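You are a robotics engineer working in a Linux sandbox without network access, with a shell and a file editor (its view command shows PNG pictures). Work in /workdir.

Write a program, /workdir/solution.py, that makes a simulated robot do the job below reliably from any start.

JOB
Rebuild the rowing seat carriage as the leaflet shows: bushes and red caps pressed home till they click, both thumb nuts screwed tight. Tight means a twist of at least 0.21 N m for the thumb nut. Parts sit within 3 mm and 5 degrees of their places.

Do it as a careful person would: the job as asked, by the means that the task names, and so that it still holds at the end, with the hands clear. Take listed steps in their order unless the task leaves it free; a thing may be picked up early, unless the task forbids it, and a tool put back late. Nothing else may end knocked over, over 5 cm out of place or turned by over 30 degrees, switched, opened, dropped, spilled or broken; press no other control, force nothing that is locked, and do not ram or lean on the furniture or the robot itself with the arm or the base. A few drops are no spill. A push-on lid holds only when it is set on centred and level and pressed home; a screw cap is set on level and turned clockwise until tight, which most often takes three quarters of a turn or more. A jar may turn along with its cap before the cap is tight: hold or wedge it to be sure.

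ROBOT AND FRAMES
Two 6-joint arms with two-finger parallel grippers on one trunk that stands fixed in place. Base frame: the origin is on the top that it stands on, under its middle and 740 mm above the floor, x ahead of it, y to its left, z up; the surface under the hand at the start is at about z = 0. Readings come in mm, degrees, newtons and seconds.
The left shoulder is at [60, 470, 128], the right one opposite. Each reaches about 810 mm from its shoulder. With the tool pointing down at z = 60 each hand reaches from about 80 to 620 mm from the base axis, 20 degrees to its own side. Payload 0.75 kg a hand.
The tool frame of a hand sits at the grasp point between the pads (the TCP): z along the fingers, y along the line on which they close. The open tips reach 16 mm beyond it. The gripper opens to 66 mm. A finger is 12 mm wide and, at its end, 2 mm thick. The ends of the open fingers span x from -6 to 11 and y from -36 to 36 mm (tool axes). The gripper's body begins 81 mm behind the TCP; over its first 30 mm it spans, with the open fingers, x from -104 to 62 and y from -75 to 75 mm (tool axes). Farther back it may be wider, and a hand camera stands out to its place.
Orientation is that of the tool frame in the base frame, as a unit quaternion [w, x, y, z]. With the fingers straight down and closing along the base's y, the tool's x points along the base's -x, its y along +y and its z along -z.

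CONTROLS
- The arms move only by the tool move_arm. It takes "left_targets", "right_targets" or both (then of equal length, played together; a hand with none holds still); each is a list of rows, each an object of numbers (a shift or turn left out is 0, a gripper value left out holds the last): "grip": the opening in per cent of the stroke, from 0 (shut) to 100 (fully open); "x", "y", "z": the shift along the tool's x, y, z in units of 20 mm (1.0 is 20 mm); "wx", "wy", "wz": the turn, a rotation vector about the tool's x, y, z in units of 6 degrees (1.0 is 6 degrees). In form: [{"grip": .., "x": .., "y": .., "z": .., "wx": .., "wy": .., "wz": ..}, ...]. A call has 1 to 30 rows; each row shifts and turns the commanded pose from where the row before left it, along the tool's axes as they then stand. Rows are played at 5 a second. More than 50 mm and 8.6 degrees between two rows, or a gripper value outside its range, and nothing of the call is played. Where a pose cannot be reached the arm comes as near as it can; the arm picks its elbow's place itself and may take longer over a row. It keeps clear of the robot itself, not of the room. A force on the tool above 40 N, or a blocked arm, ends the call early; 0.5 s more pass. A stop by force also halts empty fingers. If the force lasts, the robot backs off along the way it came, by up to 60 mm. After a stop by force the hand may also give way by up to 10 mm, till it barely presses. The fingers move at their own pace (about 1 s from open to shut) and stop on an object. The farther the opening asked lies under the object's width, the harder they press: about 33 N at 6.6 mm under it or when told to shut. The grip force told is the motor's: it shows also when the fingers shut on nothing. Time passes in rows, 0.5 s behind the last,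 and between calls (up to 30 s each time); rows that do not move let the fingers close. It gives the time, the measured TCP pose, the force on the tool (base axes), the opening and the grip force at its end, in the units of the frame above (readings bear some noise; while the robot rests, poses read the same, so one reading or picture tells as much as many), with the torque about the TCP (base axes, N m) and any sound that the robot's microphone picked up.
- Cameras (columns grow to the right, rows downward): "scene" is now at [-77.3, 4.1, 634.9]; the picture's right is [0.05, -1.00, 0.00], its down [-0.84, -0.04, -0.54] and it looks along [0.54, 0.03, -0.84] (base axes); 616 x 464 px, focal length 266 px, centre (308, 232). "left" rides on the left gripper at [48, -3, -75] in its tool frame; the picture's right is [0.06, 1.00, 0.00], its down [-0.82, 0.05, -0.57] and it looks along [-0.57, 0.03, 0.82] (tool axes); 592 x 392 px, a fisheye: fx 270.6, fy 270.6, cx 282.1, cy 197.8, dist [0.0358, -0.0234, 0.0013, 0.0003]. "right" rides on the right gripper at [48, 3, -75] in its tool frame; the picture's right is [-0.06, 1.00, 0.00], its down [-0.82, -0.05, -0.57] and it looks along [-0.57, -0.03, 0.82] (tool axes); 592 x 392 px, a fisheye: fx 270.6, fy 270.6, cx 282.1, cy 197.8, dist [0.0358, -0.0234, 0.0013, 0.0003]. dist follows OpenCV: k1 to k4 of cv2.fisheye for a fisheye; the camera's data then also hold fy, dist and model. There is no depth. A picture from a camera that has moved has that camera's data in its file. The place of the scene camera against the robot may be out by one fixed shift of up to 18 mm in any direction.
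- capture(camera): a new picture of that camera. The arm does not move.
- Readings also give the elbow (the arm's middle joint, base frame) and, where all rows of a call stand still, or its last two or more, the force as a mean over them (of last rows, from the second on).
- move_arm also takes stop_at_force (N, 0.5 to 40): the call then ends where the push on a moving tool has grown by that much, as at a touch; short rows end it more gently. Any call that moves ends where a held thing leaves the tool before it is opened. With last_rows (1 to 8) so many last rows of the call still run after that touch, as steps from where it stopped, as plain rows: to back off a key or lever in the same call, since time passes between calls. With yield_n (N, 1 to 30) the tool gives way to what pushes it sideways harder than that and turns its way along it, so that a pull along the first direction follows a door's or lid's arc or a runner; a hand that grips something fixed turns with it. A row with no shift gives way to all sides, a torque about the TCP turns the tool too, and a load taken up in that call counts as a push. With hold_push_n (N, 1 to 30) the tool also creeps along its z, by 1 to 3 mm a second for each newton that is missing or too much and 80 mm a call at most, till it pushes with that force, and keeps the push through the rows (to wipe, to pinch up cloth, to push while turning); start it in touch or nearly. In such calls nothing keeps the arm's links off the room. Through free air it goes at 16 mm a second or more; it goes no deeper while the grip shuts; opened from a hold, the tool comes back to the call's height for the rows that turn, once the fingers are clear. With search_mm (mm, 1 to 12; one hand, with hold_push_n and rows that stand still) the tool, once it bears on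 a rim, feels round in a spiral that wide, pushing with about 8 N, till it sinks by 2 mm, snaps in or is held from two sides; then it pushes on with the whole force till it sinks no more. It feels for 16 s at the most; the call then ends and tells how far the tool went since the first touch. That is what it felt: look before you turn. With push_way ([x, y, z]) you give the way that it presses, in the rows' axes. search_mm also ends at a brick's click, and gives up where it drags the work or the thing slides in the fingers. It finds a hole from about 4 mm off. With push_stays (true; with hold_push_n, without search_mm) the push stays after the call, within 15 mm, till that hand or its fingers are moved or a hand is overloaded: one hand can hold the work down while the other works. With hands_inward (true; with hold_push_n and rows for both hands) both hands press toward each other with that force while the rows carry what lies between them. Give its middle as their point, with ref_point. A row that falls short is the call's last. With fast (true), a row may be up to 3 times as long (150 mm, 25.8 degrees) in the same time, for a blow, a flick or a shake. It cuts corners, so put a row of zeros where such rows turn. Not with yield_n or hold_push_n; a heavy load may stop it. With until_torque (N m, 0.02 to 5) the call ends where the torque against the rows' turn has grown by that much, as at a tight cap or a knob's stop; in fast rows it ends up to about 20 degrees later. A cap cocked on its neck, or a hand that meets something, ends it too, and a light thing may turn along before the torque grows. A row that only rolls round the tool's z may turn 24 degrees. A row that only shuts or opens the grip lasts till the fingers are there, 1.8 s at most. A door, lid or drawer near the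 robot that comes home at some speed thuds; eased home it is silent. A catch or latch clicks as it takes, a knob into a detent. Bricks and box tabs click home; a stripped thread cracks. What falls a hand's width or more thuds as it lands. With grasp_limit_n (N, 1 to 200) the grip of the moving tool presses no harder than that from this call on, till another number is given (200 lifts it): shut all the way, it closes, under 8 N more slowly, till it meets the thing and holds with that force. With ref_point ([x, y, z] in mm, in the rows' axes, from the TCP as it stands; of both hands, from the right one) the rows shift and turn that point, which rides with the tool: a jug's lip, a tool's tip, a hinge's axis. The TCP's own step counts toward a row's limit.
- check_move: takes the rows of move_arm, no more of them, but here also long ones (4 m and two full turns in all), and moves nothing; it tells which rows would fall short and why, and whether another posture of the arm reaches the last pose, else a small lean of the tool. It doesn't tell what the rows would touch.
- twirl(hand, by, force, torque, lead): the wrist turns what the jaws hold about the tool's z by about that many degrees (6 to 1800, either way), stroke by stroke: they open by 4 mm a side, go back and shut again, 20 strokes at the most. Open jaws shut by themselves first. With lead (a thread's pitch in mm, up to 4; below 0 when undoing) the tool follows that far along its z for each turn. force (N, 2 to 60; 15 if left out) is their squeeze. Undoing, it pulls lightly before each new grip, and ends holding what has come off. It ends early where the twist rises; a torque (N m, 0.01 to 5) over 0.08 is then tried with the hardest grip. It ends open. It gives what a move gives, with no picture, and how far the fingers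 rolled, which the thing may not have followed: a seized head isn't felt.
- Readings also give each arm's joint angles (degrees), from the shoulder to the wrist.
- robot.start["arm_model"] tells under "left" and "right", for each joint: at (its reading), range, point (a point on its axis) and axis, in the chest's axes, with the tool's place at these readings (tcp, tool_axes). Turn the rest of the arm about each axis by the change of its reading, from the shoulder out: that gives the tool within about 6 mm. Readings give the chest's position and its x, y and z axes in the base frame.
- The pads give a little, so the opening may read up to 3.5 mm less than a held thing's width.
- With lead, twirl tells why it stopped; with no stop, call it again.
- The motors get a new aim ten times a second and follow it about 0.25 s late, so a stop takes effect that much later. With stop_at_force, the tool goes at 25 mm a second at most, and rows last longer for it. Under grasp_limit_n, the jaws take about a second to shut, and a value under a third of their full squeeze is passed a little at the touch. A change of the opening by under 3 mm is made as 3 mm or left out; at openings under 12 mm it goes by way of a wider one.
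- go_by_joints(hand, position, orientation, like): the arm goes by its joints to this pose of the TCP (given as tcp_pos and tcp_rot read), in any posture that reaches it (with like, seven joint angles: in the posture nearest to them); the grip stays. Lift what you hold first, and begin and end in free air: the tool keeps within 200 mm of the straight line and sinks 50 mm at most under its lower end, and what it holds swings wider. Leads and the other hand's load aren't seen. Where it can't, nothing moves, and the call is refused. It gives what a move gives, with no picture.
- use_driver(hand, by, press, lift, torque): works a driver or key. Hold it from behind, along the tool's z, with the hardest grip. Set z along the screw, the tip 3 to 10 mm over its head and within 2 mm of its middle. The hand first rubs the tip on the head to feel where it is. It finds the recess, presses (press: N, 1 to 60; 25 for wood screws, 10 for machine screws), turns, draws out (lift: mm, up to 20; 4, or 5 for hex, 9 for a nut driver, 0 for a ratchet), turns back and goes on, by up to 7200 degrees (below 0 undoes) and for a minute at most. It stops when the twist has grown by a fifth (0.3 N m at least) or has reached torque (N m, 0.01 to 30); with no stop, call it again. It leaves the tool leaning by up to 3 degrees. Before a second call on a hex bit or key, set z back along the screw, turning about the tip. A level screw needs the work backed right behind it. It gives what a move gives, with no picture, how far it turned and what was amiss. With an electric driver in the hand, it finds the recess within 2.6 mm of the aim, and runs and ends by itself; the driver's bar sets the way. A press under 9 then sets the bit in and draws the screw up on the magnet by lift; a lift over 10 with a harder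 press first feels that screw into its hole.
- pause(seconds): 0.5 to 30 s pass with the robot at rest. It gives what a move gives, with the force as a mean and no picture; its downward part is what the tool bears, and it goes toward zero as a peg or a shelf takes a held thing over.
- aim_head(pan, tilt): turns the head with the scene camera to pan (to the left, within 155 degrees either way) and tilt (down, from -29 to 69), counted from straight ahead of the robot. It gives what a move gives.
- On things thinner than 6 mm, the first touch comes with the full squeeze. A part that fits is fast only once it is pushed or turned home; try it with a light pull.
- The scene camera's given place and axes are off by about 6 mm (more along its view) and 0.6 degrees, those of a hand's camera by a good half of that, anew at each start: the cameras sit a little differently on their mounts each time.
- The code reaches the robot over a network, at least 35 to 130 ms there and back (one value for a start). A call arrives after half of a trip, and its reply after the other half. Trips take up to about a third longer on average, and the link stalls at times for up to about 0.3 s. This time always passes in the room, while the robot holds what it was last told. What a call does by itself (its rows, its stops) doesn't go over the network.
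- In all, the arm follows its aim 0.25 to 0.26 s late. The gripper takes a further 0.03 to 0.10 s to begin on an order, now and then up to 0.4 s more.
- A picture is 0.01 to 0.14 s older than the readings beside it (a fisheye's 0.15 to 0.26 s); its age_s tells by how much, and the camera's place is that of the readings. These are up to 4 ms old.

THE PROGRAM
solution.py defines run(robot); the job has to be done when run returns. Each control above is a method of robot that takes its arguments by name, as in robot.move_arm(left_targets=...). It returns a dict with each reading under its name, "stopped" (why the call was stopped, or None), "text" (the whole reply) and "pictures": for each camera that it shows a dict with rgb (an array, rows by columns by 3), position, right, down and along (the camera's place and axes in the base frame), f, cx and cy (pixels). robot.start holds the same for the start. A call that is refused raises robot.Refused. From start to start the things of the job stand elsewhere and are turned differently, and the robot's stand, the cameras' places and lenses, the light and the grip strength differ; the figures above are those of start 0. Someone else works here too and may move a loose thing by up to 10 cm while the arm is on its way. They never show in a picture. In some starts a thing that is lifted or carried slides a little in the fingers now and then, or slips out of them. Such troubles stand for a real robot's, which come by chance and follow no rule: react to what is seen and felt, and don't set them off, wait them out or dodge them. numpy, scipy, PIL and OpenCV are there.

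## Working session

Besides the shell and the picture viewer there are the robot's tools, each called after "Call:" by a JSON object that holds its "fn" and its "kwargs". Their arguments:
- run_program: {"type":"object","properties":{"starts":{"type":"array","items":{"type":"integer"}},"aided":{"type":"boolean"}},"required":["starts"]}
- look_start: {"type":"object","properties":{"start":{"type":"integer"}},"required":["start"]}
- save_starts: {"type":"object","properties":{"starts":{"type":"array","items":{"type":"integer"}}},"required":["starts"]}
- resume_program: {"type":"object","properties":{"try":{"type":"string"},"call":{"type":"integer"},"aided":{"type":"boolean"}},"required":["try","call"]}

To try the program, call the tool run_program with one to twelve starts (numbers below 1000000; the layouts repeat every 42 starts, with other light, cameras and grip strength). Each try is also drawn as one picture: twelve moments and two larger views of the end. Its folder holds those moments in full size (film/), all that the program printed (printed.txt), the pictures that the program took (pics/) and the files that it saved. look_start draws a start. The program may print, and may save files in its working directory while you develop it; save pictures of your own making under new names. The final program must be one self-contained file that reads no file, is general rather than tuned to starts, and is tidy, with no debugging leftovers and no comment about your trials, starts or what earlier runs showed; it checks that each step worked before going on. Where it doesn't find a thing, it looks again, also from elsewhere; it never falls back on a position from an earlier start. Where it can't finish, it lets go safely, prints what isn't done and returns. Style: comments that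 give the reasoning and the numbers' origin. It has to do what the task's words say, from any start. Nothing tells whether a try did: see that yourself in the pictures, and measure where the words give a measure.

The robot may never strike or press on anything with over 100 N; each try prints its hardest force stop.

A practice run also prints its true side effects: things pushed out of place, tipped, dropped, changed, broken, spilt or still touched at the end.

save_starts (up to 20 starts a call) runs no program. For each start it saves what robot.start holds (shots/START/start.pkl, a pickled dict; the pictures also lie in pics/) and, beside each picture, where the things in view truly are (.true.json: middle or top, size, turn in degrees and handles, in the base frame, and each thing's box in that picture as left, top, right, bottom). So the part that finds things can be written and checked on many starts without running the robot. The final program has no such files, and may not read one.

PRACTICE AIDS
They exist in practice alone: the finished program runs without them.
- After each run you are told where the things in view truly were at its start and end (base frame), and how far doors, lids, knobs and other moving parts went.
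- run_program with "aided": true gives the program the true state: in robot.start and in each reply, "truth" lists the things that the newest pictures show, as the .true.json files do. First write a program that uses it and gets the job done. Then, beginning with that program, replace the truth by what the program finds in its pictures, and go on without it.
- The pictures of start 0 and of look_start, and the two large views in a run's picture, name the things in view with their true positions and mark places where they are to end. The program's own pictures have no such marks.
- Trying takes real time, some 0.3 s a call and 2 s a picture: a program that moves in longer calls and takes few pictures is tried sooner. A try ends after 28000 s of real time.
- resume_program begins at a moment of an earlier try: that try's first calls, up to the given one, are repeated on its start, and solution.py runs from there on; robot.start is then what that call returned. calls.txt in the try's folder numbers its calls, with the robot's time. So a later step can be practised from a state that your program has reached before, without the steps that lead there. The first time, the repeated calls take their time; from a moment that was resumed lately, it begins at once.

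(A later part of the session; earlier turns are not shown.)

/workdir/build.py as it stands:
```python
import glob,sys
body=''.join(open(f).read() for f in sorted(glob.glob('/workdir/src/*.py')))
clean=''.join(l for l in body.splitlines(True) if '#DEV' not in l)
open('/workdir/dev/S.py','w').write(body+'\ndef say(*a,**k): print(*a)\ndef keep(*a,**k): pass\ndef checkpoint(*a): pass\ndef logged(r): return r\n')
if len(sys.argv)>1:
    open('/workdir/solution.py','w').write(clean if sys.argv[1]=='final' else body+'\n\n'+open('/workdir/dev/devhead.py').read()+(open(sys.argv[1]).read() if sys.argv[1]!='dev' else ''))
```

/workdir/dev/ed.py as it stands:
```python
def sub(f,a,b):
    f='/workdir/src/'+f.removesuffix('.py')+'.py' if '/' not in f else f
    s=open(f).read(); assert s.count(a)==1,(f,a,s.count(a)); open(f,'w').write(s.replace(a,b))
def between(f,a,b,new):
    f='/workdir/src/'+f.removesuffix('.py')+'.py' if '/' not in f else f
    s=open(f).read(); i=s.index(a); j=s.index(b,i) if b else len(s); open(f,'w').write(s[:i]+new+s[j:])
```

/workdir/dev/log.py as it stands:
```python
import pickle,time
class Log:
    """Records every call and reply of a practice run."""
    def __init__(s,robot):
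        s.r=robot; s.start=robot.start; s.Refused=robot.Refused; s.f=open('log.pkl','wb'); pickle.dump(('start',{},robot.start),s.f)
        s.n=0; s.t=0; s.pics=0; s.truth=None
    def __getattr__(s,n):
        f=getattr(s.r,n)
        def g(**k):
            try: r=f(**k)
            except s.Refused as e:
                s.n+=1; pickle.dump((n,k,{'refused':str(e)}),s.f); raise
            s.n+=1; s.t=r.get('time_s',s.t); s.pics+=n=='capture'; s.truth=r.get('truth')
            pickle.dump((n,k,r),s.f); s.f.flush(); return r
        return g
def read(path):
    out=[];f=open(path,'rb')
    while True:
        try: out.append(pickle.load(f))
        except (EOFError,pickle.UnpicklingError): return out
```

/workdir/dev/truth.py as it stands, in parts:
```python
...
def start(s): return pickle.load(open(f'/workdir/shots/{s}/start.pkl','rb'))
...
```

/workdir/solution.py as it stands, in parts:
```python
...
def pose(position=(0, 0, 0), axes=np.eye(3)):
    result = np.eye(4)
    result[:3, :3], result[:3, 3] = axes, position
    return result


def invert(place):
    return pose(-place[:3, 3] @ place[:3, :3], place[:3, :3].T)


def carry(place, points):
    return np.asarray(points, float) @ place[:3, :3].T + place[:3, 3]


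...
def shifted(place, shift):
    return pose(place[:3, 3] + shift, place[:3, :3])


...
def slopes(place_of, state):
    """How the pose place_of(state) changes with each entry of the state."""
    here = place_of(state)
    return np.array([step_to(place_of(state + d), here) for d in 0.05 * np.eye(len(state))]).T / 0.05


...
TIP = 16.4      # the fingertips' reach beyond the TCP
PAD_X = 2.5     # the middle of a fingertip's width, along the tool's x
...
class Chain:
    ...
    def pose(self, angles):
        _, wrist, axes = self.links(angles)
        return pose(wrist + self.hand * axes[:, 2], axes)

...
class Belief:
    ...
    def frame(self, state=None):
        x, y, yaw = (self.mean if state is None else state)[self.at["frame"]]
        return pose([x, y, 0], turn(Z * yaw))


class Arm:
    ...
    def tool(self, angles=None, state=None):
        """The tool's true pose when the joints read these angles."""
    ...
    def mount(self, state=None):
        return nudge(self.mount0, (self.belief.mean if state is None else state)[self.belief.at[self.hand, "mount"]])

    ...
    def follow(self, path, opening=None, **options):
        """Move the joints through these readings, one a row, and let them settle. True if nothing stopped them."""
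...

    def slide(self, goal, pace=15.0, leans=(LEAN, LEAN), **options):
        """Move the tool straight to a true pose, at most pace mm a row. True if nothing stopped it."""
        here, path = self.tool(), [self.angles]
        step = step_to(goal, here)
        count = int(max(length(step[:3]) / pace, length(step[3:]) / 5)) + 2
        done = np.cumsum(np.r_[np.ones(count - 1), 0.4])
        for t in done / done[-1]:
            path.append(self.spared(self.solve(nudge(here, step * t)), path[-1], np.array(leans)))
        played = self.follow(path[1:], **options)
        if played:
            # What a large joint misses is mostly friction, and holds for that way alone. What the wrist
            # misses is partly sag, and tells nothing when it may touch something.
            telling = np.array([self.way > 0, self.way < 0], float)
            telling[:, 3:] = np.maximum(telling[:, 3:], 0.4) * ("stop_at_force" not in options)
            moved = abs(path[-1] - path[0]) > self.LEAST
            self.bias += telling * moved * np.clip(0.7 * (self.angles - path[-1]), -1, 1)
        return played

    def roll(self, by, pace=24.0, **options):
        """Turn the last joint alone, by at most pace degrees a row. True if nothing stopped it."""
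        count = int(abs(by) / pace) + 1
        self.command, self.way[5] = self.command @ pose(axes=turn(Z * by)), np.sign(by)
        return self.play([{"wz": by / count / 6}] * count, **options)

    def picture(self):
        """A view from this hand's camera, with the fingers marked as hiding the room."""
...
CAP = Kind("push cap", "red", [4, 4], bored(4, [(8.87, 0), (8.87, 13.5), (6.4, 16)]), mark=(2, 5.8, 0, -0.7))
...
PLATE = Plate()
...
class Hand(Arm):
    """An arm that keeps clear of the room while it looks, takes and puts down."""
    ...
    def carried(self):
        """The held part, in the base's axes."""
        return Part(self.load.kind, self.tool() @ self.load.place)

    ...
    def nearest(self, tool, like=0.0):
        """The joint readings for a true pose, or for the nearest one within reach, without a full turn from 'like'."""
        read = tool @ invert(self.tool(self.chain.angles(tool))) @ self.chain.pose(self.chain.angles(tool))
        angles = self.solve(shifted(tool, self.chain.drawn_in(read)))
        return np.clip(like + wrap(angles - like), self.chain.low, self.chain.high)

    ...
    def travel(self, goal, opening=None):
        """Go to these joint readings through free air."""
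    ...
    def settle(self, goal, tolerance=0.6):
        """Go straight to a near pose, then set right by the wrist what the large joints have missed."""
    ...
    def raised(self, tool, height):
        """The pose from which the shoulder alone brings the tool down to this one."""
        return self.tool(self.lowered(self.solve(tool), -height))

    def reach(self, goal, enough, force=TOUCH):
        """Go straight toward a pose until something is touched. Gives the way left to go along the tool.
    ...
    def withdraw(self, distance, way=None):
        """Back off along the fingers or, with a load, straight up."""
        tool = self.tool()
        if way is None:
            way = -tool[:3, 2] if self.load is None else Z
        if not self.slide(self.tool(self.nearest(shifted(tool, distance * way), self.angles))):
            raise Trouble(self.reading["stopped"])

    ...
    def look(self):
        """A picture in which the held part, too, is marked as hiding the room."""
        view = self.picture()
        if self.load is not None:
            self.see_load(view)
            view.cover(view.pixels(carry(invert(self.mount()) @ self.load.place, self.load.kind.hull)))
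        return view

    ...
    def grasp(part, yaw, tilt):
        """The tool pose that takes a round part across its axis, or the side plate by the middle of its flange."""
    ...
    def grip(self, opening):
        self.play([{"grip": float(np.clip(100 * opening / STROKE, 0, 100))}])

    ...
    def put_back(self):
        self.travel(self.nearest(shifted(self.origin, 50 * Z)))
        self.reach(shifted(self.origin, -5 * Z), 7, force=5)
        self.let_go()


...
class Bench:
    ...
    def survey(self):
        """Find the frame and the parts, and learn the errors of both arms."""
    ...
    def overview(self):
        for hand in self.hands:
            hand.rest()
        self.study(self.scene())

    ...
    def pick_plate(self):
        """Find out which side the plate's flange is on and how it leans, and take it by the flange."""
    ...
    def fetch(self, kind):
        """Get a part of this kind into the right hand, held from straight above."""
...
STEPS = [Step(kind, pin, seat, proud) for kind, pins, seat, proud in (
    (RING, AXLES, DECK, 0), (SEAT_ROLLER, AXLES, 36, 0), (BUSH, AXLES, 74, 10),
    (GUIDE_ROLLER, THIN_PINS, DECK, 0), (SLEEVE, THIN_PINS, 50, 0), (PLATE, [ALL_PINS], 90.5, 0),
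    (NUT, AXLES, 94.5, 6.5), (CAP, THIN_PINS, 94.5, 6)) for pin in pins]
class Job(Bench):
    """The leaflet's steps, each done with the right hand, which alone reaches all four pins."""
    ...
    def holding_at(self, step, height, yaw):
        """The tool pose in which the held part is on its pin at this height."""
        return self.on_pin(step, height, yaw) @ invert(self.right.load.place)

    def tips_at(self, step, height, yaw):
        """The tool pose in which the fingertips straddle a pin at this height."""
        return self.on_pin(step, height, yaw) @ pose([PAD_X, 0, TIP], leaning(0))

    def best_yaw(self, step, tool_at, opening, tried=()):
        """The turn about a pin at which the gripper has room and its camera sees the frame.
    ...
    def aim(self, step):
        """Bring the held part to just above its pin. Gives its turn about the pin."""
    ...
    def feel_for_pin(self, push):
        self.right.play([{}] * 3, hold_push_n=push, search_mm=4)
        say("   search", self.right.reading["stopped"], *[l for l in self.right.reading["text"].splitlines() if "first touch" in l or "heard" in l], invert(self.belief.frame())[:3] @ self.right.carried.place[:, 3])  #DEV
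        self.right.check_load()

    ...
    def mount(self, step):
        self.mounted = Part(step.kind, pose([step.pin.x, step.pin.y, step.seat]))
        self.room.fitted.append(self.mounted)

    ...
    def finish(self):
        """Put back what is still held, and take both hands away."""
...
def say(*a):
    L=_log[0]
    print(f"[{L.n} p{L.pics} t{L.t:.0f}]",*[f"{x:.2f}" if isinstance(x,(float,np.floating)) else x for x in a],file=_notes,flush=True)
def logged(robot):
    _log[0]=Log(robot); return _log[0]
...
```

```bash
cd /workdir/dev; python3 - <<'E'
from ed import *
sub('30_arm','''    def slide(self, goal, pace=15.0, leans=(LEAN, LEAN), **options):
        """Move the tool straight to a true pose, at most pace mm a row. True if nothing stopped it."""
        here, path = self.tool(), [self.angles]
''','''    def line_to(self, goal, pace, leans=(LEAN, LEAN)):
        """Joint readings, from the present ones on, that take the tool straight to a true pose by pace mm at most."""
        here, path = self.tool(), [self.angles]
''')
sub('30_arm','''np.array(leans)))
        played = self.follow(path[1:], **options)
''','''np.array(leans)))
        return path

    def slide(self, goal, pace=15.0, leans=(LEAN, LEAN), **options):
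        """Move the tool straight to a true pose. True if nothing stopped it."""
        path = self.line_to(goal, pace, leans)
        played = self.follow(path[1:], **options)
''')
sub('30_arm','''    def roll(self, by,''','''    def bear_down(self, goal, force):
        """Move to a pose at which something holds the tool up, press straight down with this force, and ease off.

        Aiming deeper would bend the soft wrist and shove the tool sideways. Instead each joint is aimed
        as far beyond its place as its share of the load bends it.
        """
        path = self.line_to(goal, 4)
        levers = -np.degrees(slopes(lambda angles: self.tool(angles) @ pose(self.focus), path[-1])[2]) / 1000
        loads = force * np.array([0.15, 0.3, 0.5, 0.75, 1, 1, 1, 0.5, 0])
        self.follow([*path[1:], *(path[-1] + np.outer(loads, levers / self.STIFFNESS))])

    def roll(self, by,''')
sub('30_arm','''    LEAST = ''','''    STIFFNESS = np.array([4.5] * 3 + [1.25] * 3)            # N m for each degree that a joint is held off its aim
    LEAST = ''')
E
cat > x9.py <<'E'

# snap thresholds under a straight push; grasps of the side plate
def _truth(job,name):
    T=job.robot.truth or []
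    return [(t['centre'],t['tilt']) for t in T if name in t['name'] and t['centre'][2]>30]
def _caps(job):
    hand=job.right
    for step in STEPS[-2:]:
        job.mounted,job.home,job.tried,job.turned=None,False,[],0.
        job.fetch(CAP); yaw=job.aim(step)
        hand.reach(job.holding_at(step,step.seat+step.proud-3,yaw),4,force=6)
        if hand.carried.place[2,3]>step.pin.top-2: job.feel_for_pin(8)
        say('SET',hand.clicked,_truth(job,'cap'))
        hand.load=None; job.mount(step); hand.grip(29); hand.withdraw(30); hand.look()
        top=step.seat+CAP.height
        yaw=job.best_yaw(step,lambda yaw:job.tips_at(step,top,yaw),6,())
        hand.travel(hand.nearest(job.tips_at(step,top+28,yaw)),6)
        hand.settle(hand.raised(job.tips_at(step,top+step.proud,yaw),7))
        path=hand.line_to(job.tips_at(step,top+2,yaw),4); hand.follow(path[1:]); seat=path[-1]
        levers=-np.degrees(slopes(lambda a:hand.tool(a)@pose(hand.focus),seat)[2])/1000
        hand.clicked=False
        for F in (8,14,18,22,26,30,34,38):
            ok=hand.follow([seat+(F-2)*levers/hand.STIFFNESS,seat+F*levers/hand.STIFFNESS,seat+F*levers/hand.STIFFNESS])
            say('PUSH',F,hand.clicked,hand.reading['right_force'],(hand.reading['stopped'] or '')[20:80],hand.width,carry(invert(job.belief.frame())@hand.tool(),TIP*Z+PAD_X*X)-[step.pin.x,step.pin.y,0],_truth(job,'cap'))
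            if not ok or hand.clicked: break
        hand.withdraw(20)
        for F in (30,45,55):
            if F>30 and hand.clicked: break
            hand.settle(hand.raised(job.tips_at(step,top+step.proud,yaw),7))
            hand.bear_down(job.tips_at(step,top,yaw),F)
            say('BEAR',F,hand.clicked,hand.reading['right_force'],(hand.reading['stopped'] or '')[20:80],hand.width,_truth(job,'cap'))
            hand.withdraw(20)
def _plate(job):
    hand=job.right; grasp=Hand.grasp
    for dz,dy in ((0,0),(2,0),(4,0),(0,3),(0,-3),(0,0)):
        def g(part,yaw,tilt):
            t=grasp(part,yaw,tilt)
            return shifted(t,dz*part.axis+dy*part.place[:3,1]) if part.kind is PLATE else t
        Hand.grasp=staticmethod(g)
        try:
            job.pick_plate(); w=hand.width; f=hand.reading['right_force']; t=_truth(job,'plate')
            hand.withdraw(30); hand.picture()
            say('PLATE',dz,dy,w,f,t,hand.width,hand.reading['right_force'],_truth(job,'side plate'))
            try: hand.look()
            except Trouble: pass
            hand.put_back(); job.overview()
        except Trouble as e: say('TROUBLE',e); job.overview()
    Hand.grasp=staticmethod(grasp)
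def _run(robot):
    robot=logged(robot); job=Job(robot); job.survey()
    flat=any(t['name']=='side plate' and t['centre'][2]<13 for t in robot.start['truth'])
    if flat: _plate(job)
    else: _caps(job)
    job.finish()
E
cd ..; python3 build.py dev/x9.py; python3 -m py_compile solution.py
```

```text
(no output)
```

Call:
{"fn": "run_program", "kwargs": {"starts": [56,62,61,51,46,32,54,44,48,6,90], "aided": true}}

```text
start 56: the program ran to its end; ended at 126 s after 81 calls; force stops 0; side effects: none; picture: runs/028_start56/film.png
truly, at the start (base frame, mm): side plate middle [402.0, -334.0, 25.0], turned -32.0 degrees; spacer ring middle [111.0, 299.0, 4.0], turned 148.0 degrees; seat roller middle [581.0, 254.0, 25.0], turned -127.0 degrees; guide roller middle [312.0, 176.0, 11.0], turned -45.0 degrees; spacer sleeve middle [498.0, -14.0, 20.0], turned 107.0 degrees; spacer ring middle [347.0, 253.0, 4.0], turned -148.0 degrees; seat roller middle [471.0, 104.0, 25.0], turned -63.0 degrees; guide roller middle [393.0, 175.0, 11.0], turned 44.0 degrees; spacer sleeve middle [264.0, 244.0, 20.0], turned 166.0 degrees; bronze bush middle [478.0, -142.0, 8.0], turned -8.0 degrees; thumb nut middle [145.0, -171.0, 13.0], turned -55.0 degrees; push cap middle [434.0, -205.0, 8.0], turned -59.0 degrees; bronze bush middle [427.0, 1.0, 8.0], turned -6.0 degrees; thumb nut middle [290.0, 82.0, 13.0], turned 30.0 degrees; push cap middle [108.0, -32.0, 8.0], turned -65.0 degrees; carriage frame middle [317.0, -80.0, 55.0], turned -90.0 degrees
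truly, at the end (base frame, mm): side plate middle [402.0, -334.0, 25.0], turned -32.0 degrees; spacer ring middle [111.0, 299.0, 4.0], turned 148.0 degrees; seat roller middle [581.0, 254.0, 25.0], turned -127.0 degrees; guide roller middle [312.0, 176.0, 11.0], turned -45.0 degrees; spacer sleeve middle [498.0, -14.0, 20.0], turned 107.0 degrees; spacer ring middle [347.0, 253.0, 4.0], turned -148.0 degrees; seat roller middle [471.0, 104.0, 25.0], turned -63.0 degrees; guide roller middle [393.0, 175.0, 11.0], turned 44.0 degrees; spacer sleeve middle [264.0, 244.0, 20.0], turned 166.0 degrees; bronze bush middle [478.0, -142.0, 8.0], turned -8.0 degrees; thumb nut middle [145.0, -171.0, 13.0], turned -55.0 degrees; push cap middle [280.0, -44.0, 103.0], turned -134.0 degrees; bronze bush middle [427.0, 1.0, 8.0], turned -6.0 degrees; thumb nut middle [290.0, 82.0, 13.0], turned 30.0 degrees; push cap middle [280.0, -116.0, 103.0], turned -50.0 degrees; yellow plate middle [405.0, 472.0, 59.0], turned 93.0 degrees

start 62: the program ran to its end; ended at 124 s after 77 calls; force stops 0; side effects: none; picture: runs/028_start62/film.png
truly, at the start (base frame, mm): side plate middle [426.0, -370.0, 24.0], turned 4.0 degrees; spacer ring middle [187.0, 17.0, 4.0], turned -72.0 degrees; seat roller middle [91.0, 314.0, 25.0], turned 71.0 degrees; guide roller middle [135.0, 109.0, 11.0], turned -98.0 degrees; spacer sleeve middle [167.0, -44.0, 20.0], turned -153.0 degrees; spacer ring middle [250.0, 239.0, 4.0], turned -93.0 degrees; seat roller middle [511.0, 175.0, 25.0], turned -96.0 degrees; guide roller middle [424.0, 135.0, 11.0], turned 92.0 degrees; spacer sleeve middle [464.0, 87.0, 20.0], turned 120.0 degrees; bronze bush middle [434.0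, -65.0, 8.0], turned -57.0 degrees; thumb nut middle [193.0, -418.0, 13.0], turned -146.0 degrees; push cap middle [308.0, -271.0, 8.0], turned 114.0 degrees; bronze bush middle [485.0, -225.0, 8.0], turned 145.0 degrees; thumb nut middle [240.0, -248.0, 13.0], turned -6.0 degrees; push cap middle [183.0, -115.0, 8.0], turned 67.0 degrees; carriage frame middle [317.0, -80.0, 55.0], turned -90.0 degrees
truly, at the end (base frame, mm): side plate middle [426.0, -370.0, 24.0], turned 4.0 degrees; spacer ring middle [187.0, 17.0, 4.0], turned -72.0 degrees; seat roller middle [91.0, 314.0, 25.0], turned 71.0 degrees; guide roller middle [135.0, 109.0, 11.0], turned -98.0 degrees; spacer sleeve middle [167.0, -44.0, 20.0], turned -153.0 degrees; spacer ring middle [250.0, 239.0, 4.0], turned -93.0 degrees; seat roller middle [511.0, 175.0, 25.0], turned -96.0 degrees; guide roller middle [424.0, 135.0, 11.0], turned 92.0 degrees; spacer sleeve middle [464.0, 87.0, 20.0], turned 120.0 degrees; bronze bush middle [434.0, -65.0, 8.0], turned -57.0 degrees; thumb nut middle [193.0, -418.0, 13.0], turned -146.0 degrees; push cap middle [280.0, -116.0, 103.0], turned 129.0 degrees; bronze bush middle [485.0, -225.0, 8.0], turned 145.0 degrees; thumb nut middle [240.0, -248.0, 13.0], turned -6.0 degrees; push cap middle [280.0, -44.0, 103.0], turned -36.0 degrees; yellow plate middle [405.0, 472.0, 59.0], turned 93.0 degrees

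start 61: the program ran to its end; ended at 262 s after 137 calls; force stops 0; side effects: none; picture: runs/028_start61/film.png
truly, at the start (base frame, mm): side plate middle [396.0, -281.0, 26.0], turned 20.0 degrees; spacer ring middle [295.0, 309.0, 4.0], turned 55.0 degrees; seat roller middle [125.0, 289.0, 25.0], turned -15.0 degrees; guide roller middle [182.0, 88.0, 11.0], turned 64.0 degrees; spacer sleeve middle [457.0, -71.0, 20.0], turned 79.0 degrees; spacer ring middle [283.0, 136.0, 4.0], turned -70.0 degrees; seat roller middle [473.0, 256.0, 25.0], turned -153.0 degrees; guide roller middle [422.0, 133.0, 11.0], turned -130.0 degrees; spacer sleeve middle [480.0, 197.0, 20.0], turned 133.0 degrees; bronze bush middle [299.0, 235.0, 8.0], turned -86.0 degrees; thumb nut middle [215.0, -369.0, 13.0], turned -14.0 degrees; push cap middle [324.0, -299.0, 8.0], turned 166.0 degrees; bronze bush middle [471.0, -132.0, 8.0], turned 63.0 degrees; thumb nut middle [133.0, -154.0, 13.0], turned -35.0 degrees; push cap middle [350.0, -397.0, 8.0], turned 14.0 degrees; carriage frame middle [317.0, -80.0, 55.0], turned -90.0 degrees
truly, at the end (base frame, mm): side plate middle [396.0, -281.0, 26.0], turned 20.0 degrees; spacer ring middle [295.0, 309.0, 4.0], turned 55.0 degrees; seat roller middle [125.0, 289.0, 25.0], turned -15.0 degrees; guide roller middle [182.0, 88.0, 11.0], turned 64.0 degrees; spacer sleeve middle [457.0, -71.0, 20.0], turned 79.0 degrees; spacer ring middle [283.0, 136.0, 4.0], turned -70.0 degrees; seat roller middle [473.0, 256.0, 25.0], turned -153.0 degrees; guide roller middle [422.0, 133.0, 11.0], turned -130.0 degrees; spacer sleeve middle [480.0, 197.0, 20.0], turned 133.0 degrees; bronze bush middle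 [299.0, 235.0, 8.0], turned -86.0 degrees; thumb nut middle [215.0, -369.0, 13.0], turned -14.0 degrees; bronze bush middle [471.0, -132.0, 8.0], turned 63.0 degrees; thumb nut middle [133.0, -154.0, 13.0], turned -35.0 degrees; push cap middle [280.0, -44.0, 103.0], turned 45.0 degrees; yellow plate middle [405.0, 472.0, 59.0], turned 93.0 degrees; blue plate middle [405.0, 380.0, 53.0], turned 90.0 degrees
CRASH

start 51: the program ran to its end; ended at 150 s after 91 calls; force stops 0; side effects: none; picture: runs/028_start51/film.png
truly, at the start (base frame, mm): side plate middle [299.0, -437.0, 19.0], turned -3.0 degrees; spacer ring middle [280.0, 150.0, 4.0], turned 51.0 degrees; seat roller middle [327.0, -260.0, 25.0], turned -164.0 degrees; guide roller middle [104.0, 8.0, 11.0], turned -4.0 degrees; spacer sleeve middle [331.0, 115.0, 20.0], turned 33.0 degrees; spacer ring middle [292.0, 53.0, 4.0], turned 96.0 degrees; seat roller middle [470.0, -1.0, 25.0], turned -45.0 degrees; guide roller middle [377.0, 181.0, 11.0], turned -15.0 degrees; spacer sleeve middle [438.0, -188.0, 20.0], turned -93.0 degrees; bronze bush middle [514.0, 269.0, 8.0], turned -90.0 degrees; thumb nut middle [636.0, -318.0, 13.0], turned -27.0 degrees; push cap middle [82.0, -162.0, 8.0], turned 133.0 degrees; bronze bush middle [453.0, 243.0, 8.0], turned 40.0 degrees; thumb nut middle [126.0, -145.0, 13.0], turned -2.0 degrees; push cap middle [488.0, -208.0, 8.0], turned 35.0 degrees; carriage frame middle [317.0, -80.0, 55.0], turned -90.0 degrees
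truly, at the end (base frame, mm): side plate middle [299.0, -437.0, 19.0], turned -3.0 degrees; spacer ring middle [280.0, 150.0, 4.0], turned 51.0 degrees; seat roller middle [327.0, -260.0, 25.0], turned -164.0 degrees; guide roller middle [104.0, 8.0, 11.0], turned -4.0 degrees; spacer sleeve middle [331.0, 115.0, 20.0], turned 33.0 degrees; spacer ring middle [292.0, 53.0, 4.0], turned 96.0 degrees; seat roller middle [470.0, -1.0, 25.0], turned -45.0 degrees; guide roller middle [377.0, 181.0, 11.0], turned -15.0 degrees; spacer sleeve middle [438.0, -188.0, 20.0], turned -93.0 degrees; bronze bush middle [514.0, 269.0, 8.0], turned -90.0 degrees; thumb nut middle [636.0, -318.0, 13.0], turned -27.0 degrees; push cap middle [280.0, -44.0, 103.0], turned 58.0 degrees; bronze bush middle [453.0, 243.0, 8.0], turned 40.0 degrees; thumb nut middle [126.0, -145.0, 13.0], turned -2.0 degrees; push cap middle [280.0, -116.0, 103.0], turned -81.0 degrees; yellow plate middle [405.0, 472.0, 59.0], turned 93.0 degrees

start 46: the program ran to its end; ended at 138 s after 87 calls; force stops 0; side effects: none; picture: runs/028_start46/film.png
truly, at the start (base frame, mm): side plate middle [363.0, -373.0, 23.0], turned 85.0 degrees; spacer ring middle [490.0, 247.0, 4.0], turned -12.0 degrees; seat roller middle [269.0, 234.0, 25.0], turned 67.0 degrees; guide roller middle [331.0, 297.0, 11.0], turned 174.0 degrees; spacer sleeve middle [470.0, 183.0, 20.0], turned -100.0 degrees; spacer ring middle [455.0, 309.0, 4.0], turned -85.0 degrees; seat roller middle [394.0, 156.0, 25.0], turned 70.0 degrees; guide roller middle [361.0, 81.0, 11.0], turned -160.0 degrees; spacer sleeve middle [254.0, 75.0, 20.0], turned 38.0 degrees; bronze bush middle [240.0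, 149.0, 8.0], turned -128.0 degrees; thumb nut middle [171.0, -279.0, 13.0], turned -126.0 degrees; push cap middle [199.0, -108.0, 8.0], turned -25.0 degrees; bronze bush middle [198.0, 6.0, 8.0], turned 168.0 degrees; thumb nut middle [212.0, -223.0, 13.0], turned -112.0 degrees; push cap middle [194.0, -333.0, 8.0], turned 8.0 degrees; carriage frame middle [317.0, -80.0, 55.0], turned -90.0 degrees
truly, at the end (base frame, mm): side plate middle [363.0, -373.0, 23.0], turned 85.0 degrees; spacer ring middle [490.0, 247.0, 4.0], turned -12.0 degrees; seat roller middle [269.0, 234.0, 25.0], turned 67.0 degrees; guide roller middle [331.0, 297.0, 11.0], turned 174.0 degrees; spacer sleeve middle [470.0, 183.0, 20.0], turned -100.0 degrees; spacer ring middle [455.0, 309.0, 4.0], turned -85.0 degrees; seat roller middle [394.0, 156.0, 25.0], turned 70.0 degrees; guide roller middle [361.0, 81.0, 11.0], turned -160.0 degrees; spacer sleeve middle [254.0, 75.0, 20.0], turned 38.0 degrees; bronze bush middle [240.0, 149.0, 8.0], turned -128.0 degrees; thumb nut middle [171.0, -279.0, 13.0], turned -126.0 degrees; push cap middle [280.0, -116.0, 103.0], turned -73.0 degrees; bronze bush middle [198.0, 6.0, 8.0], turned 168.0 degrees; thumb nut middle [212.0, -223.0, 13.0], turned -112.0 degrees; push cap middle [280.0, -44.0, 103.0], turned -77.0 degrees; yellow plate middle [405.0, 472.0, 59.0], turned 93.0 degrees

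start 32: the program ran to its end; ended at 133 s after 82 calls; force stops 0; side effects: none; picture: runs/028_start32/film.png
truly, at the start (base frame, mm): side plate middle [426.0, -319.0, 25.0], turned 85.0 degrees; spacer ring middle [361.0, 213.0, 4.0], turned -101.0 degrees; seat roller middle [115.0, 332.0, 25.0], turned -156.0 degrees; guide roller middle [480.0, 280.0, 11.0], turned 96.0 degrees; spacer sleeve middle [399.0, 106.0, 20.0], turned 108.0 degrees; spacer ring middle [406.0, 292.0, 4.0], turned -19.0 degrees; seat roller middle [131.0, 141.0, 25.0], turned 1.0 degrees; guide roller middle [203.0, -96.0, 11.0], turned 77.0 degrees; spacer sleeve middle [456.0, -82.0, 20.0], turned -105.0 degrees; bronze bush middle [297.0, 78.0, 8.0], turned -98.0 degrees; thumb nut middle [236.0, -240.0, 13.0], turned 71.0 degrees; push cap middle [289.0, -237.0, 8.0], turned -23.0 degrees; bronze bush middle [446.0, 95.0, 8.0], turned 67.0 degrees; thumb nut middle [471.0, -6.0, 13.0], turned -176.0 degrees; push cap middle [211.0, -433.0, 8.0], turned 72.0 degrees; carriage frame middle [317.0, -80.0, 55.0], turned -90.0 degrees
truly, at the end (base frame, mm): side plate middle [426.0, -319.0, 25.0], turned 85.0 degrees; spacer ring middle [361.0, 213.0, 4.0], turned -101.0 degrees; seat roller middle [115.0, 332.0, 25.0], turned -156.0 degrees; guide roller middle [480.0, 280.0, 11.0], turned 96.0 degrees; spacer sleeve middle [399.0, 106.0, 20.0], turned 108.0 degrees; spacer ring middle [406.0, 292.0, 4.0], turned -19.0 degrees; seat roller middle [131.0, 141.0, 25.0], turned 1.0 degrees; guide roller middle [203.0, -96.0, 11.0], turned 77.0 degrees; spacer sleeve middle [456.0, -82.0, 20.0], turned -105.0 degrees; bronze bush middle [297.0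, 78.0, 8.0], turned -98.0 degrees; thumb nut middle [236.0, -240.0, 13.0], turned 71.0 degrees; push cap middle [280.0, -44.0, 103.0], turned -99.0 degrees; bronze bush middle [446.0, 95.0, 8.0], turned 67.0 degrees; thumb nut middle [471.0, -6.0, 13.0], turned -176.0 degrees; push cap middle [280.0, -116.0, 103.0], turned 103.0 degrees; yellow plate middle [405.0, 472.0, 59.0], turned 93.0 degrees

start 54: the program ran to its end; ended at 138 s after 87 calls; force stops 1, the hardest at 42 N; side effects: none; picture: runs/028_start54/film.png
truly, at the start (base frame, mm): side plate middle [516.0, -388.0, 25.0], turned -173.0 degrees; spacer ring middle [314.0, 314.0, 4.0], turned 87.0 degrees; seat roller middle [539.0, 313.0, 25.0], turned -95.0 degrees; guide roller middle [184.0, -76.0, 11.0], turned -50.0 degrees; spacer sleeve middle [183.0, 277.0, 20.0], turned 85.0 degrees; spacer ring middle [455.0, 175.0, 4.0], turned 94.0 degrees; seat roller middle [453.0, 92.0, 25.0], turned 147.0 degrees; guide roller middle [223.0, 360.0, 11.0], turned 171.0 degrees; spacer sleeve middle [443.0, -155.0, 20.0], turned 178.0 degrees; bronze bush middle [314.0, 102.0, 8.0], turned -160.0 degrees; thumb nut middle [373.0, -239.0, 13.0], turned -116.0 degrees; push cap middle [83.0, -317.0, 8.0], turned -173.0 degrees; bronze bush middle [291.0, 226.0, 8.0], turned 17.0 degrees; thumb nut middle [298.0, -260.0, 13.0], turned 169.0 degrees; push cap middle [259.0, -326.0, 8.0], turned -158.0 degrees; carriage frame middle [317.0, -80.0, 55.0], turned -90.0 degrees
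truly, at the end (base frame, mm): side plate middle [516.0, -388.0, 25.0], turned -173.0 degrees; spacer ring middle [314.0, 314.0, 4.0], turned 87.0 degrees; seat roller middle [539.0, 313.0, 25.0], turned -95.0 degrees; guide roller middle [184.0, -76.0, 11.0], turned -50.0 degrees; spacer sleeve middle [183.0, 277.0, 20.0], turned 85.0 degrees; spacer ring middle [455.0, 175.0, 4.0], turned 94.0 degrees; seat roller middle [453.0, 92.0, 25.0], turned 147.0 degrees; guide roller middle [223.0, 360.0, 11.0], turned 171.0 degrees; spacer sleeve middle [443.0, -155.0, 20.0], turned 178.0 degrees; bronze bush middle [314.0, 102.0, 8.0], turned -160.0 degrees; thumb nut middle [373.0, -239.0, 13.0], turned -116.0 degrees; push cap middle [280.0, -116.0, 103.0], turned 158.0 degrees; bronze bush middle [291.0, 226.0, 8.0], turned 17.0 degrees; thumb nut middle [298.0, -260.0, 13.0], turned 169.0 degrees; push cap middle [280.0, -44.0, 103.0], turned 127.0 degrees; yellow plate middle [405.0, 472.0, 59.0], turned 93.0 degrees

start 44: the program ran to its end; ended at 140 s after 83 calls; force stops 0; side effects: none; picture: runs/028_start44/film.png
truly, at the start (base frame, mm): side plate middle [403.0, -436.0, 20.0], turned 19.0 degrees; spacer ring middle [48.0, 90.0, 4.0], turned -20.0 degrees; seat roller middle [456.0, 271.0, 25.0], turned -154.0 degrees; guide roller middle [246.0, 99.0, 11.0], turned 29.0 degrees; spacer sleeve middle [114.0, -101.0, 20.0], turned -122.0 degrees; spacer ring middle [250.0, 167.0, 4.0], turned -73.0 degrees; seat roller middle [389.0, 4.0, 25.0], turned -166.0 degrees; guide roller middle [223.0, 270.0, 11.0], turned -46.0 degrees; spacer sleeve middle [304.0, 254.0, 20.0], turned -16.0 degrees; bronze bush middle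 [417.0, 108.0, 8.0], turned -172.0 degrees; thumb nut middle [235.0, -434.0, 13.0], turned -80.0 degrees; push cap middle [102.0, -167.0, 8.0], turned -69.0 degrees; bronze bush middle [410.0, -138.0, 8.0], turned 123.0 degrees; thumb nut middle [137.0, -237.0, 13.0], turned -156.0 degrees; push cap middle [444.0, -201.0, 8.0], turned 30.0 degrees; carriage frame middle [267.0, -80.0, 55.0], turned -90.0 degrees
truly, at the end (base frame, mm): side plate middle [403.0, -436.0, 20.0], turned 19.0 degrees; spacer ring middle [48.0, 90.0, 4.0], turned -20.0 degrees; seat roller middle [456.0, 271.0, 25.0], turned -154.0 degrees; guide roller middle [246.0, 99.0, 11.0], turned 29.0 degrees; spacer sleeve middle [114.0, -101.0, 20.0], turned -122.0 degrees; spacer ring middle [250.0, 167.0, 4.0], turned -73.0 degrees; seat roller middle [389.0, 4.0, 25.0], turned -166.0 degrees; guide roller middle [223.0, 270.0, 11.0], turned -46.0 degrees; spacer sleeve middle [304.0, 254.0, 20.0], turned -16.0 degrees; bronze bush middle [417.0, 108.0, 8.0], turned -172.0 degrees; thumb nut middle [235.0, -434.0, 13.0], turned -80.0 degrees; push cap middle [230.0, -44.0, 103.0], turned 170.0 degrees; bronze bush middle [410.0, -138.0, 8.0], turned 123.0 degrees; thumb nut middle [137.0, -237.0, 13.0], turned -156.0 degrees; push cap middle [230.0, -116.0, 103.0], turned -74.0 degrees; yellow plate middle [355.0, 472.0, 59.0], turned 93.0 degrees

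start 48: the program ran to its end; ended at 200 s after 122 calls; force stops 0; side effects: none; picture: runs/028_start48/film.png
truly, at the start (base frame, mm): side plate middle [243.0, -409.0, 11.0], turned -38.0 degrees; spacer ring middle [340.0, 131.0, 4.0], turned -140.0 degrees; seat roller middle [471.0, 89.0, 25.0], turned -143.0 degrees; guide roller middle [183.0, 69.0, 11.0], turned 130.0 degrees; spacer sleeve middle [224.0, 163.0, 20.0], turned -54.0 degrees; spacer ring middle [281.0, 259.0, 4.0], turned 120.0 degrees; seat roller middle [449.0, -33.0, 25.0], turned -159.0 degrees; guide roller middle [331.0, 316.0, 11.0], turned 77.0 degrees; spacer sleeve middle [176.0, 170.0, 20.0], turned 140.0 degrees; bronze bush middle [573.0, 252.0, 8.0], turned -6.0 degrees; thumb nut middle [313.0, 74.0, 13.0], turned 48.0 degrees; push cap middle [238.0, -222.0, 8.0], turned 76.0 degrees; bronze bush middle [480.0, 199.0, 8.0], turned -168.0 degrees; thumb nut middle [145.0, -110.0, 13.0], turned -117.0 degrees; push cap middle [428.0, -167.0, 8.0], turned 46.0 degrees; carriage frame middle [317.0, -80.0, 55.0], turned -90.0 degrees
truly, at the end (base frame, mm): side plate middle [211.0, -338.0, 11.0], turned -40.0 degrees; spacer ring middle [340.0, 131.0, 4.0], turned -140.0 degrees; seat roller middle [471.0, 89.0, 25.0], turned -143.0 degrees; guide roller middle [183.0, 69.0, 11.0], turned 130.0 degrees; spacer sleeve middle [224.0, 163.0, 20.0], turned -54.0 degrees; spacer ring middle [281.0, 259.0, 4.0], turned 120.0 degrees; seat roller middle [449.0, -33.0, 25.0], turned -159.0 degrees; guide roller middle [331.0, 316.0, 11.0], turned 77.0 degrees; spacer sleeve middle [176.0, 170.0, 20.0], turned 140.0 degrees; bronze bush middle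 [573.0, 252.0, 8.0], turned -6.0 degrees; thumb nut middle [313.0, 74.0, 13.0], turned 48.0 degrees; push cap middle [238.0, -222.0, 8.0], turned 76.0 degrees; bronze bush middle [480.0, 199.0, 8.0], turned -168.0 degrees; thumb nut middle [145.0, -110.0, 13.0], turned -117.0 degrees; push cap middle [428.0, -167.0, 8.0], turned 46.0 degrees; yellow plate middle [405.0, 472.0, 59.0], turned 93.0 degrees

start 6: the program ran to its end; ended at 195 s after 119 calls; force stops 0; side effects: none; picture: runs/028_start6/film.png
truly, at the start (base frame, mm): side plate middle [243.0, -410.0, 11.0], turned -38.0 degrees; spacer ring middle [340.0, 131.0, 4.0], turned -140.0 degrees; seat roller middle [471.0, 89.0, 25.0], turned -143.0 degrees; guide roller middle [183.0, 69.0, 11.0], turned 130.0 degrees; spacer sleeve middle [224.0, 163.0, 20.0], turned -54.0 degrees; spacer ring middle [281.0, 259.0, 4.0], turned 120.0 degrees; seat roller middle [449.0, -33.0, 25.0], turned -159.0 degrees; guide roller middle [331.0, 316.0, 11.0], turned 77.0 degrees; spacer sleeve middle [176.0, 170.0, 20.0], turned 140.0 degrees; bronze bush middle [574.0, 252.0, 8.0], turned -6.0 degrees; thumb nut middle [313.0, 74.0, 13.0], turned 48.0 degrees; push cap middle [238.0, -222.0, 8.0], turned 76.0 degrees; bronze bush middle [480.0, 199.0, 8.0], turned -168.0 degrees; thumb nut middle [145.0, -110.0, 13.0], turned -117.0 degrees; push cap middle [427.0, -167.0, 8.0], turned 46.0 degrees; carriage frame middle [317.0, -80.0, 55.0], turned -90.0 degrees
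truly, at the end (base frame, mm): side plate middle [333.0, -450.0, 11.0], turned -41.0 degrees; spacer ring middle [340.0, 131.0, 4.0], turned -140.0 degrees; seat roller middle [471.0, 89.0, 25.0], turned -143.0 degrees; guide roller middle [183.0, 69.0, 11.0], turned 130.0 degrees; spacer sleeve middle [224.0, 163.0, 20.0], turned -54.0 degrees; spacer ring middle [281.0, 259.0, 4.0], turned 120.0 degrees; seat roller middle [449.0, -33.0, 25.0], turned -159.0 degrees; guide roller middle [331.0, 316.0, 11.0], turned 77.0 degrees; spacer sleeve middle [176.0, 170.0, 20.0], turned 140.0 degrees; bronze bush middle [574.0, 252.0, 8.0], turned -6.0 degrees; thumb nut middle [313.0, 74.0, 13.0], turned 48.0 degrees; push cap middle [238.0, -222.0, 8.0], turned 76.0 degrees; bronze bush middle [480.0, 199.0, 8.0], turned -168.0 degrees; thumb nut middle [145.0, -110.0, 13.0], turned -117.0 degrees; push cap middle [427.0, -167.0, 8.0], turned 46.0 degrees; yellow plate middle [405.0, 472.0, 59.0], turned 93.0 degrees

start 90: the program ran to its end; ended at 222 s after 136 calls; force stops 0; side effects: none; picture: runs/028_start90/film.png
truly, at the start (base frame, mm): side plate middle [243.0, -410.0, 11.0], turned -38.0 degrees; spacer ring middle [340.0, 131.0, 4.0], turned -140.0 degrees; seat roller middle [471.0, 89.0, 25.0], turned -143.0 degrees; guide roller middle [183.0, 69.0, 11.0], turned 130.0 degrees; spacer sleeve middle [224.0, 163.0, 20.0], turned -54.0 degrees; spacer ring middle [281.0, 259.0, 4.0], turned 120.0 degrees; seat roller middle [449.0, -33.0, 25.0], turned -159.0 degrees; guide roller middle [331.0, 316.0, 11.0], turned 77.0 degrees; spacer sleeve middle [176.0, 170.0, 20.0], turned 140.0 degrees; bronze bush middle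 [574.0, 252.0, 8.0], turned -6.0 degrees; thumb nut middle [313.0, 74.0, 13.0], turned 48.0 degrees; push cap middle [238.0, -222.0, 8.0], turned 76.0 degrees; bronze bush middle [480.0, 199.0, 8.0], turned -168.0 degrees; thumb nut middle [145.0, -110.0, 13.0], turned -117.0 degrees; push cap middle [427.0, -167.0, 8.0], turned 46.0 degrees; carriage frame middle [317.0, -80.0, 55.0], turned -90.0 degrees
truly, at the end (base frame, mm): side plate middle [256.0, -409.0, 11.0], turned -41.0 degrees; spacer ring middle [340.0, 131.0, 4.0], turned -140.0 degrees; seat roller middle [471.0, 89.0, 25.0], turned -143.0 degrees; guide roller middle [183.0, 69.0, 11.0], turned 130.0 degrees; spacer sleeve middle [224.0, 163.0, 20.0], turned -54.0 degrees; spacer ring middle [281.0, 259.0, 4.0], turned 120.0 degrees; seat roller middle [449.0, -33.0, 25.0], turned -159.0 degrees; guide roller middle [331.0, 316.0, 11.0], turned 77.0 degrees; spacer sleeve middle [176.0, 170.0, 20.0], turned 140.0 degrees; bronze bush middle [574.0, 252.0, 8.0], turned -6.0 degrees; thumb nut middle [313.0, 74.0, 13.0], turned 48.0 degrees; push cap middle [238.0, -222.0, 8.0], turned 76.0 degrees; bronze bush middle [480.0, 199.0, 8.0], turned -168.0 degrees; thumb nut middle [145.0, -110.0, 13.0], turned -117.0 degrees; push cap middle [427.0, -167.0, 8.0], turned 46.0 degrees; yellow plate middle [405.0, 472.0, 59.0], turned 93.0 degrees
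```

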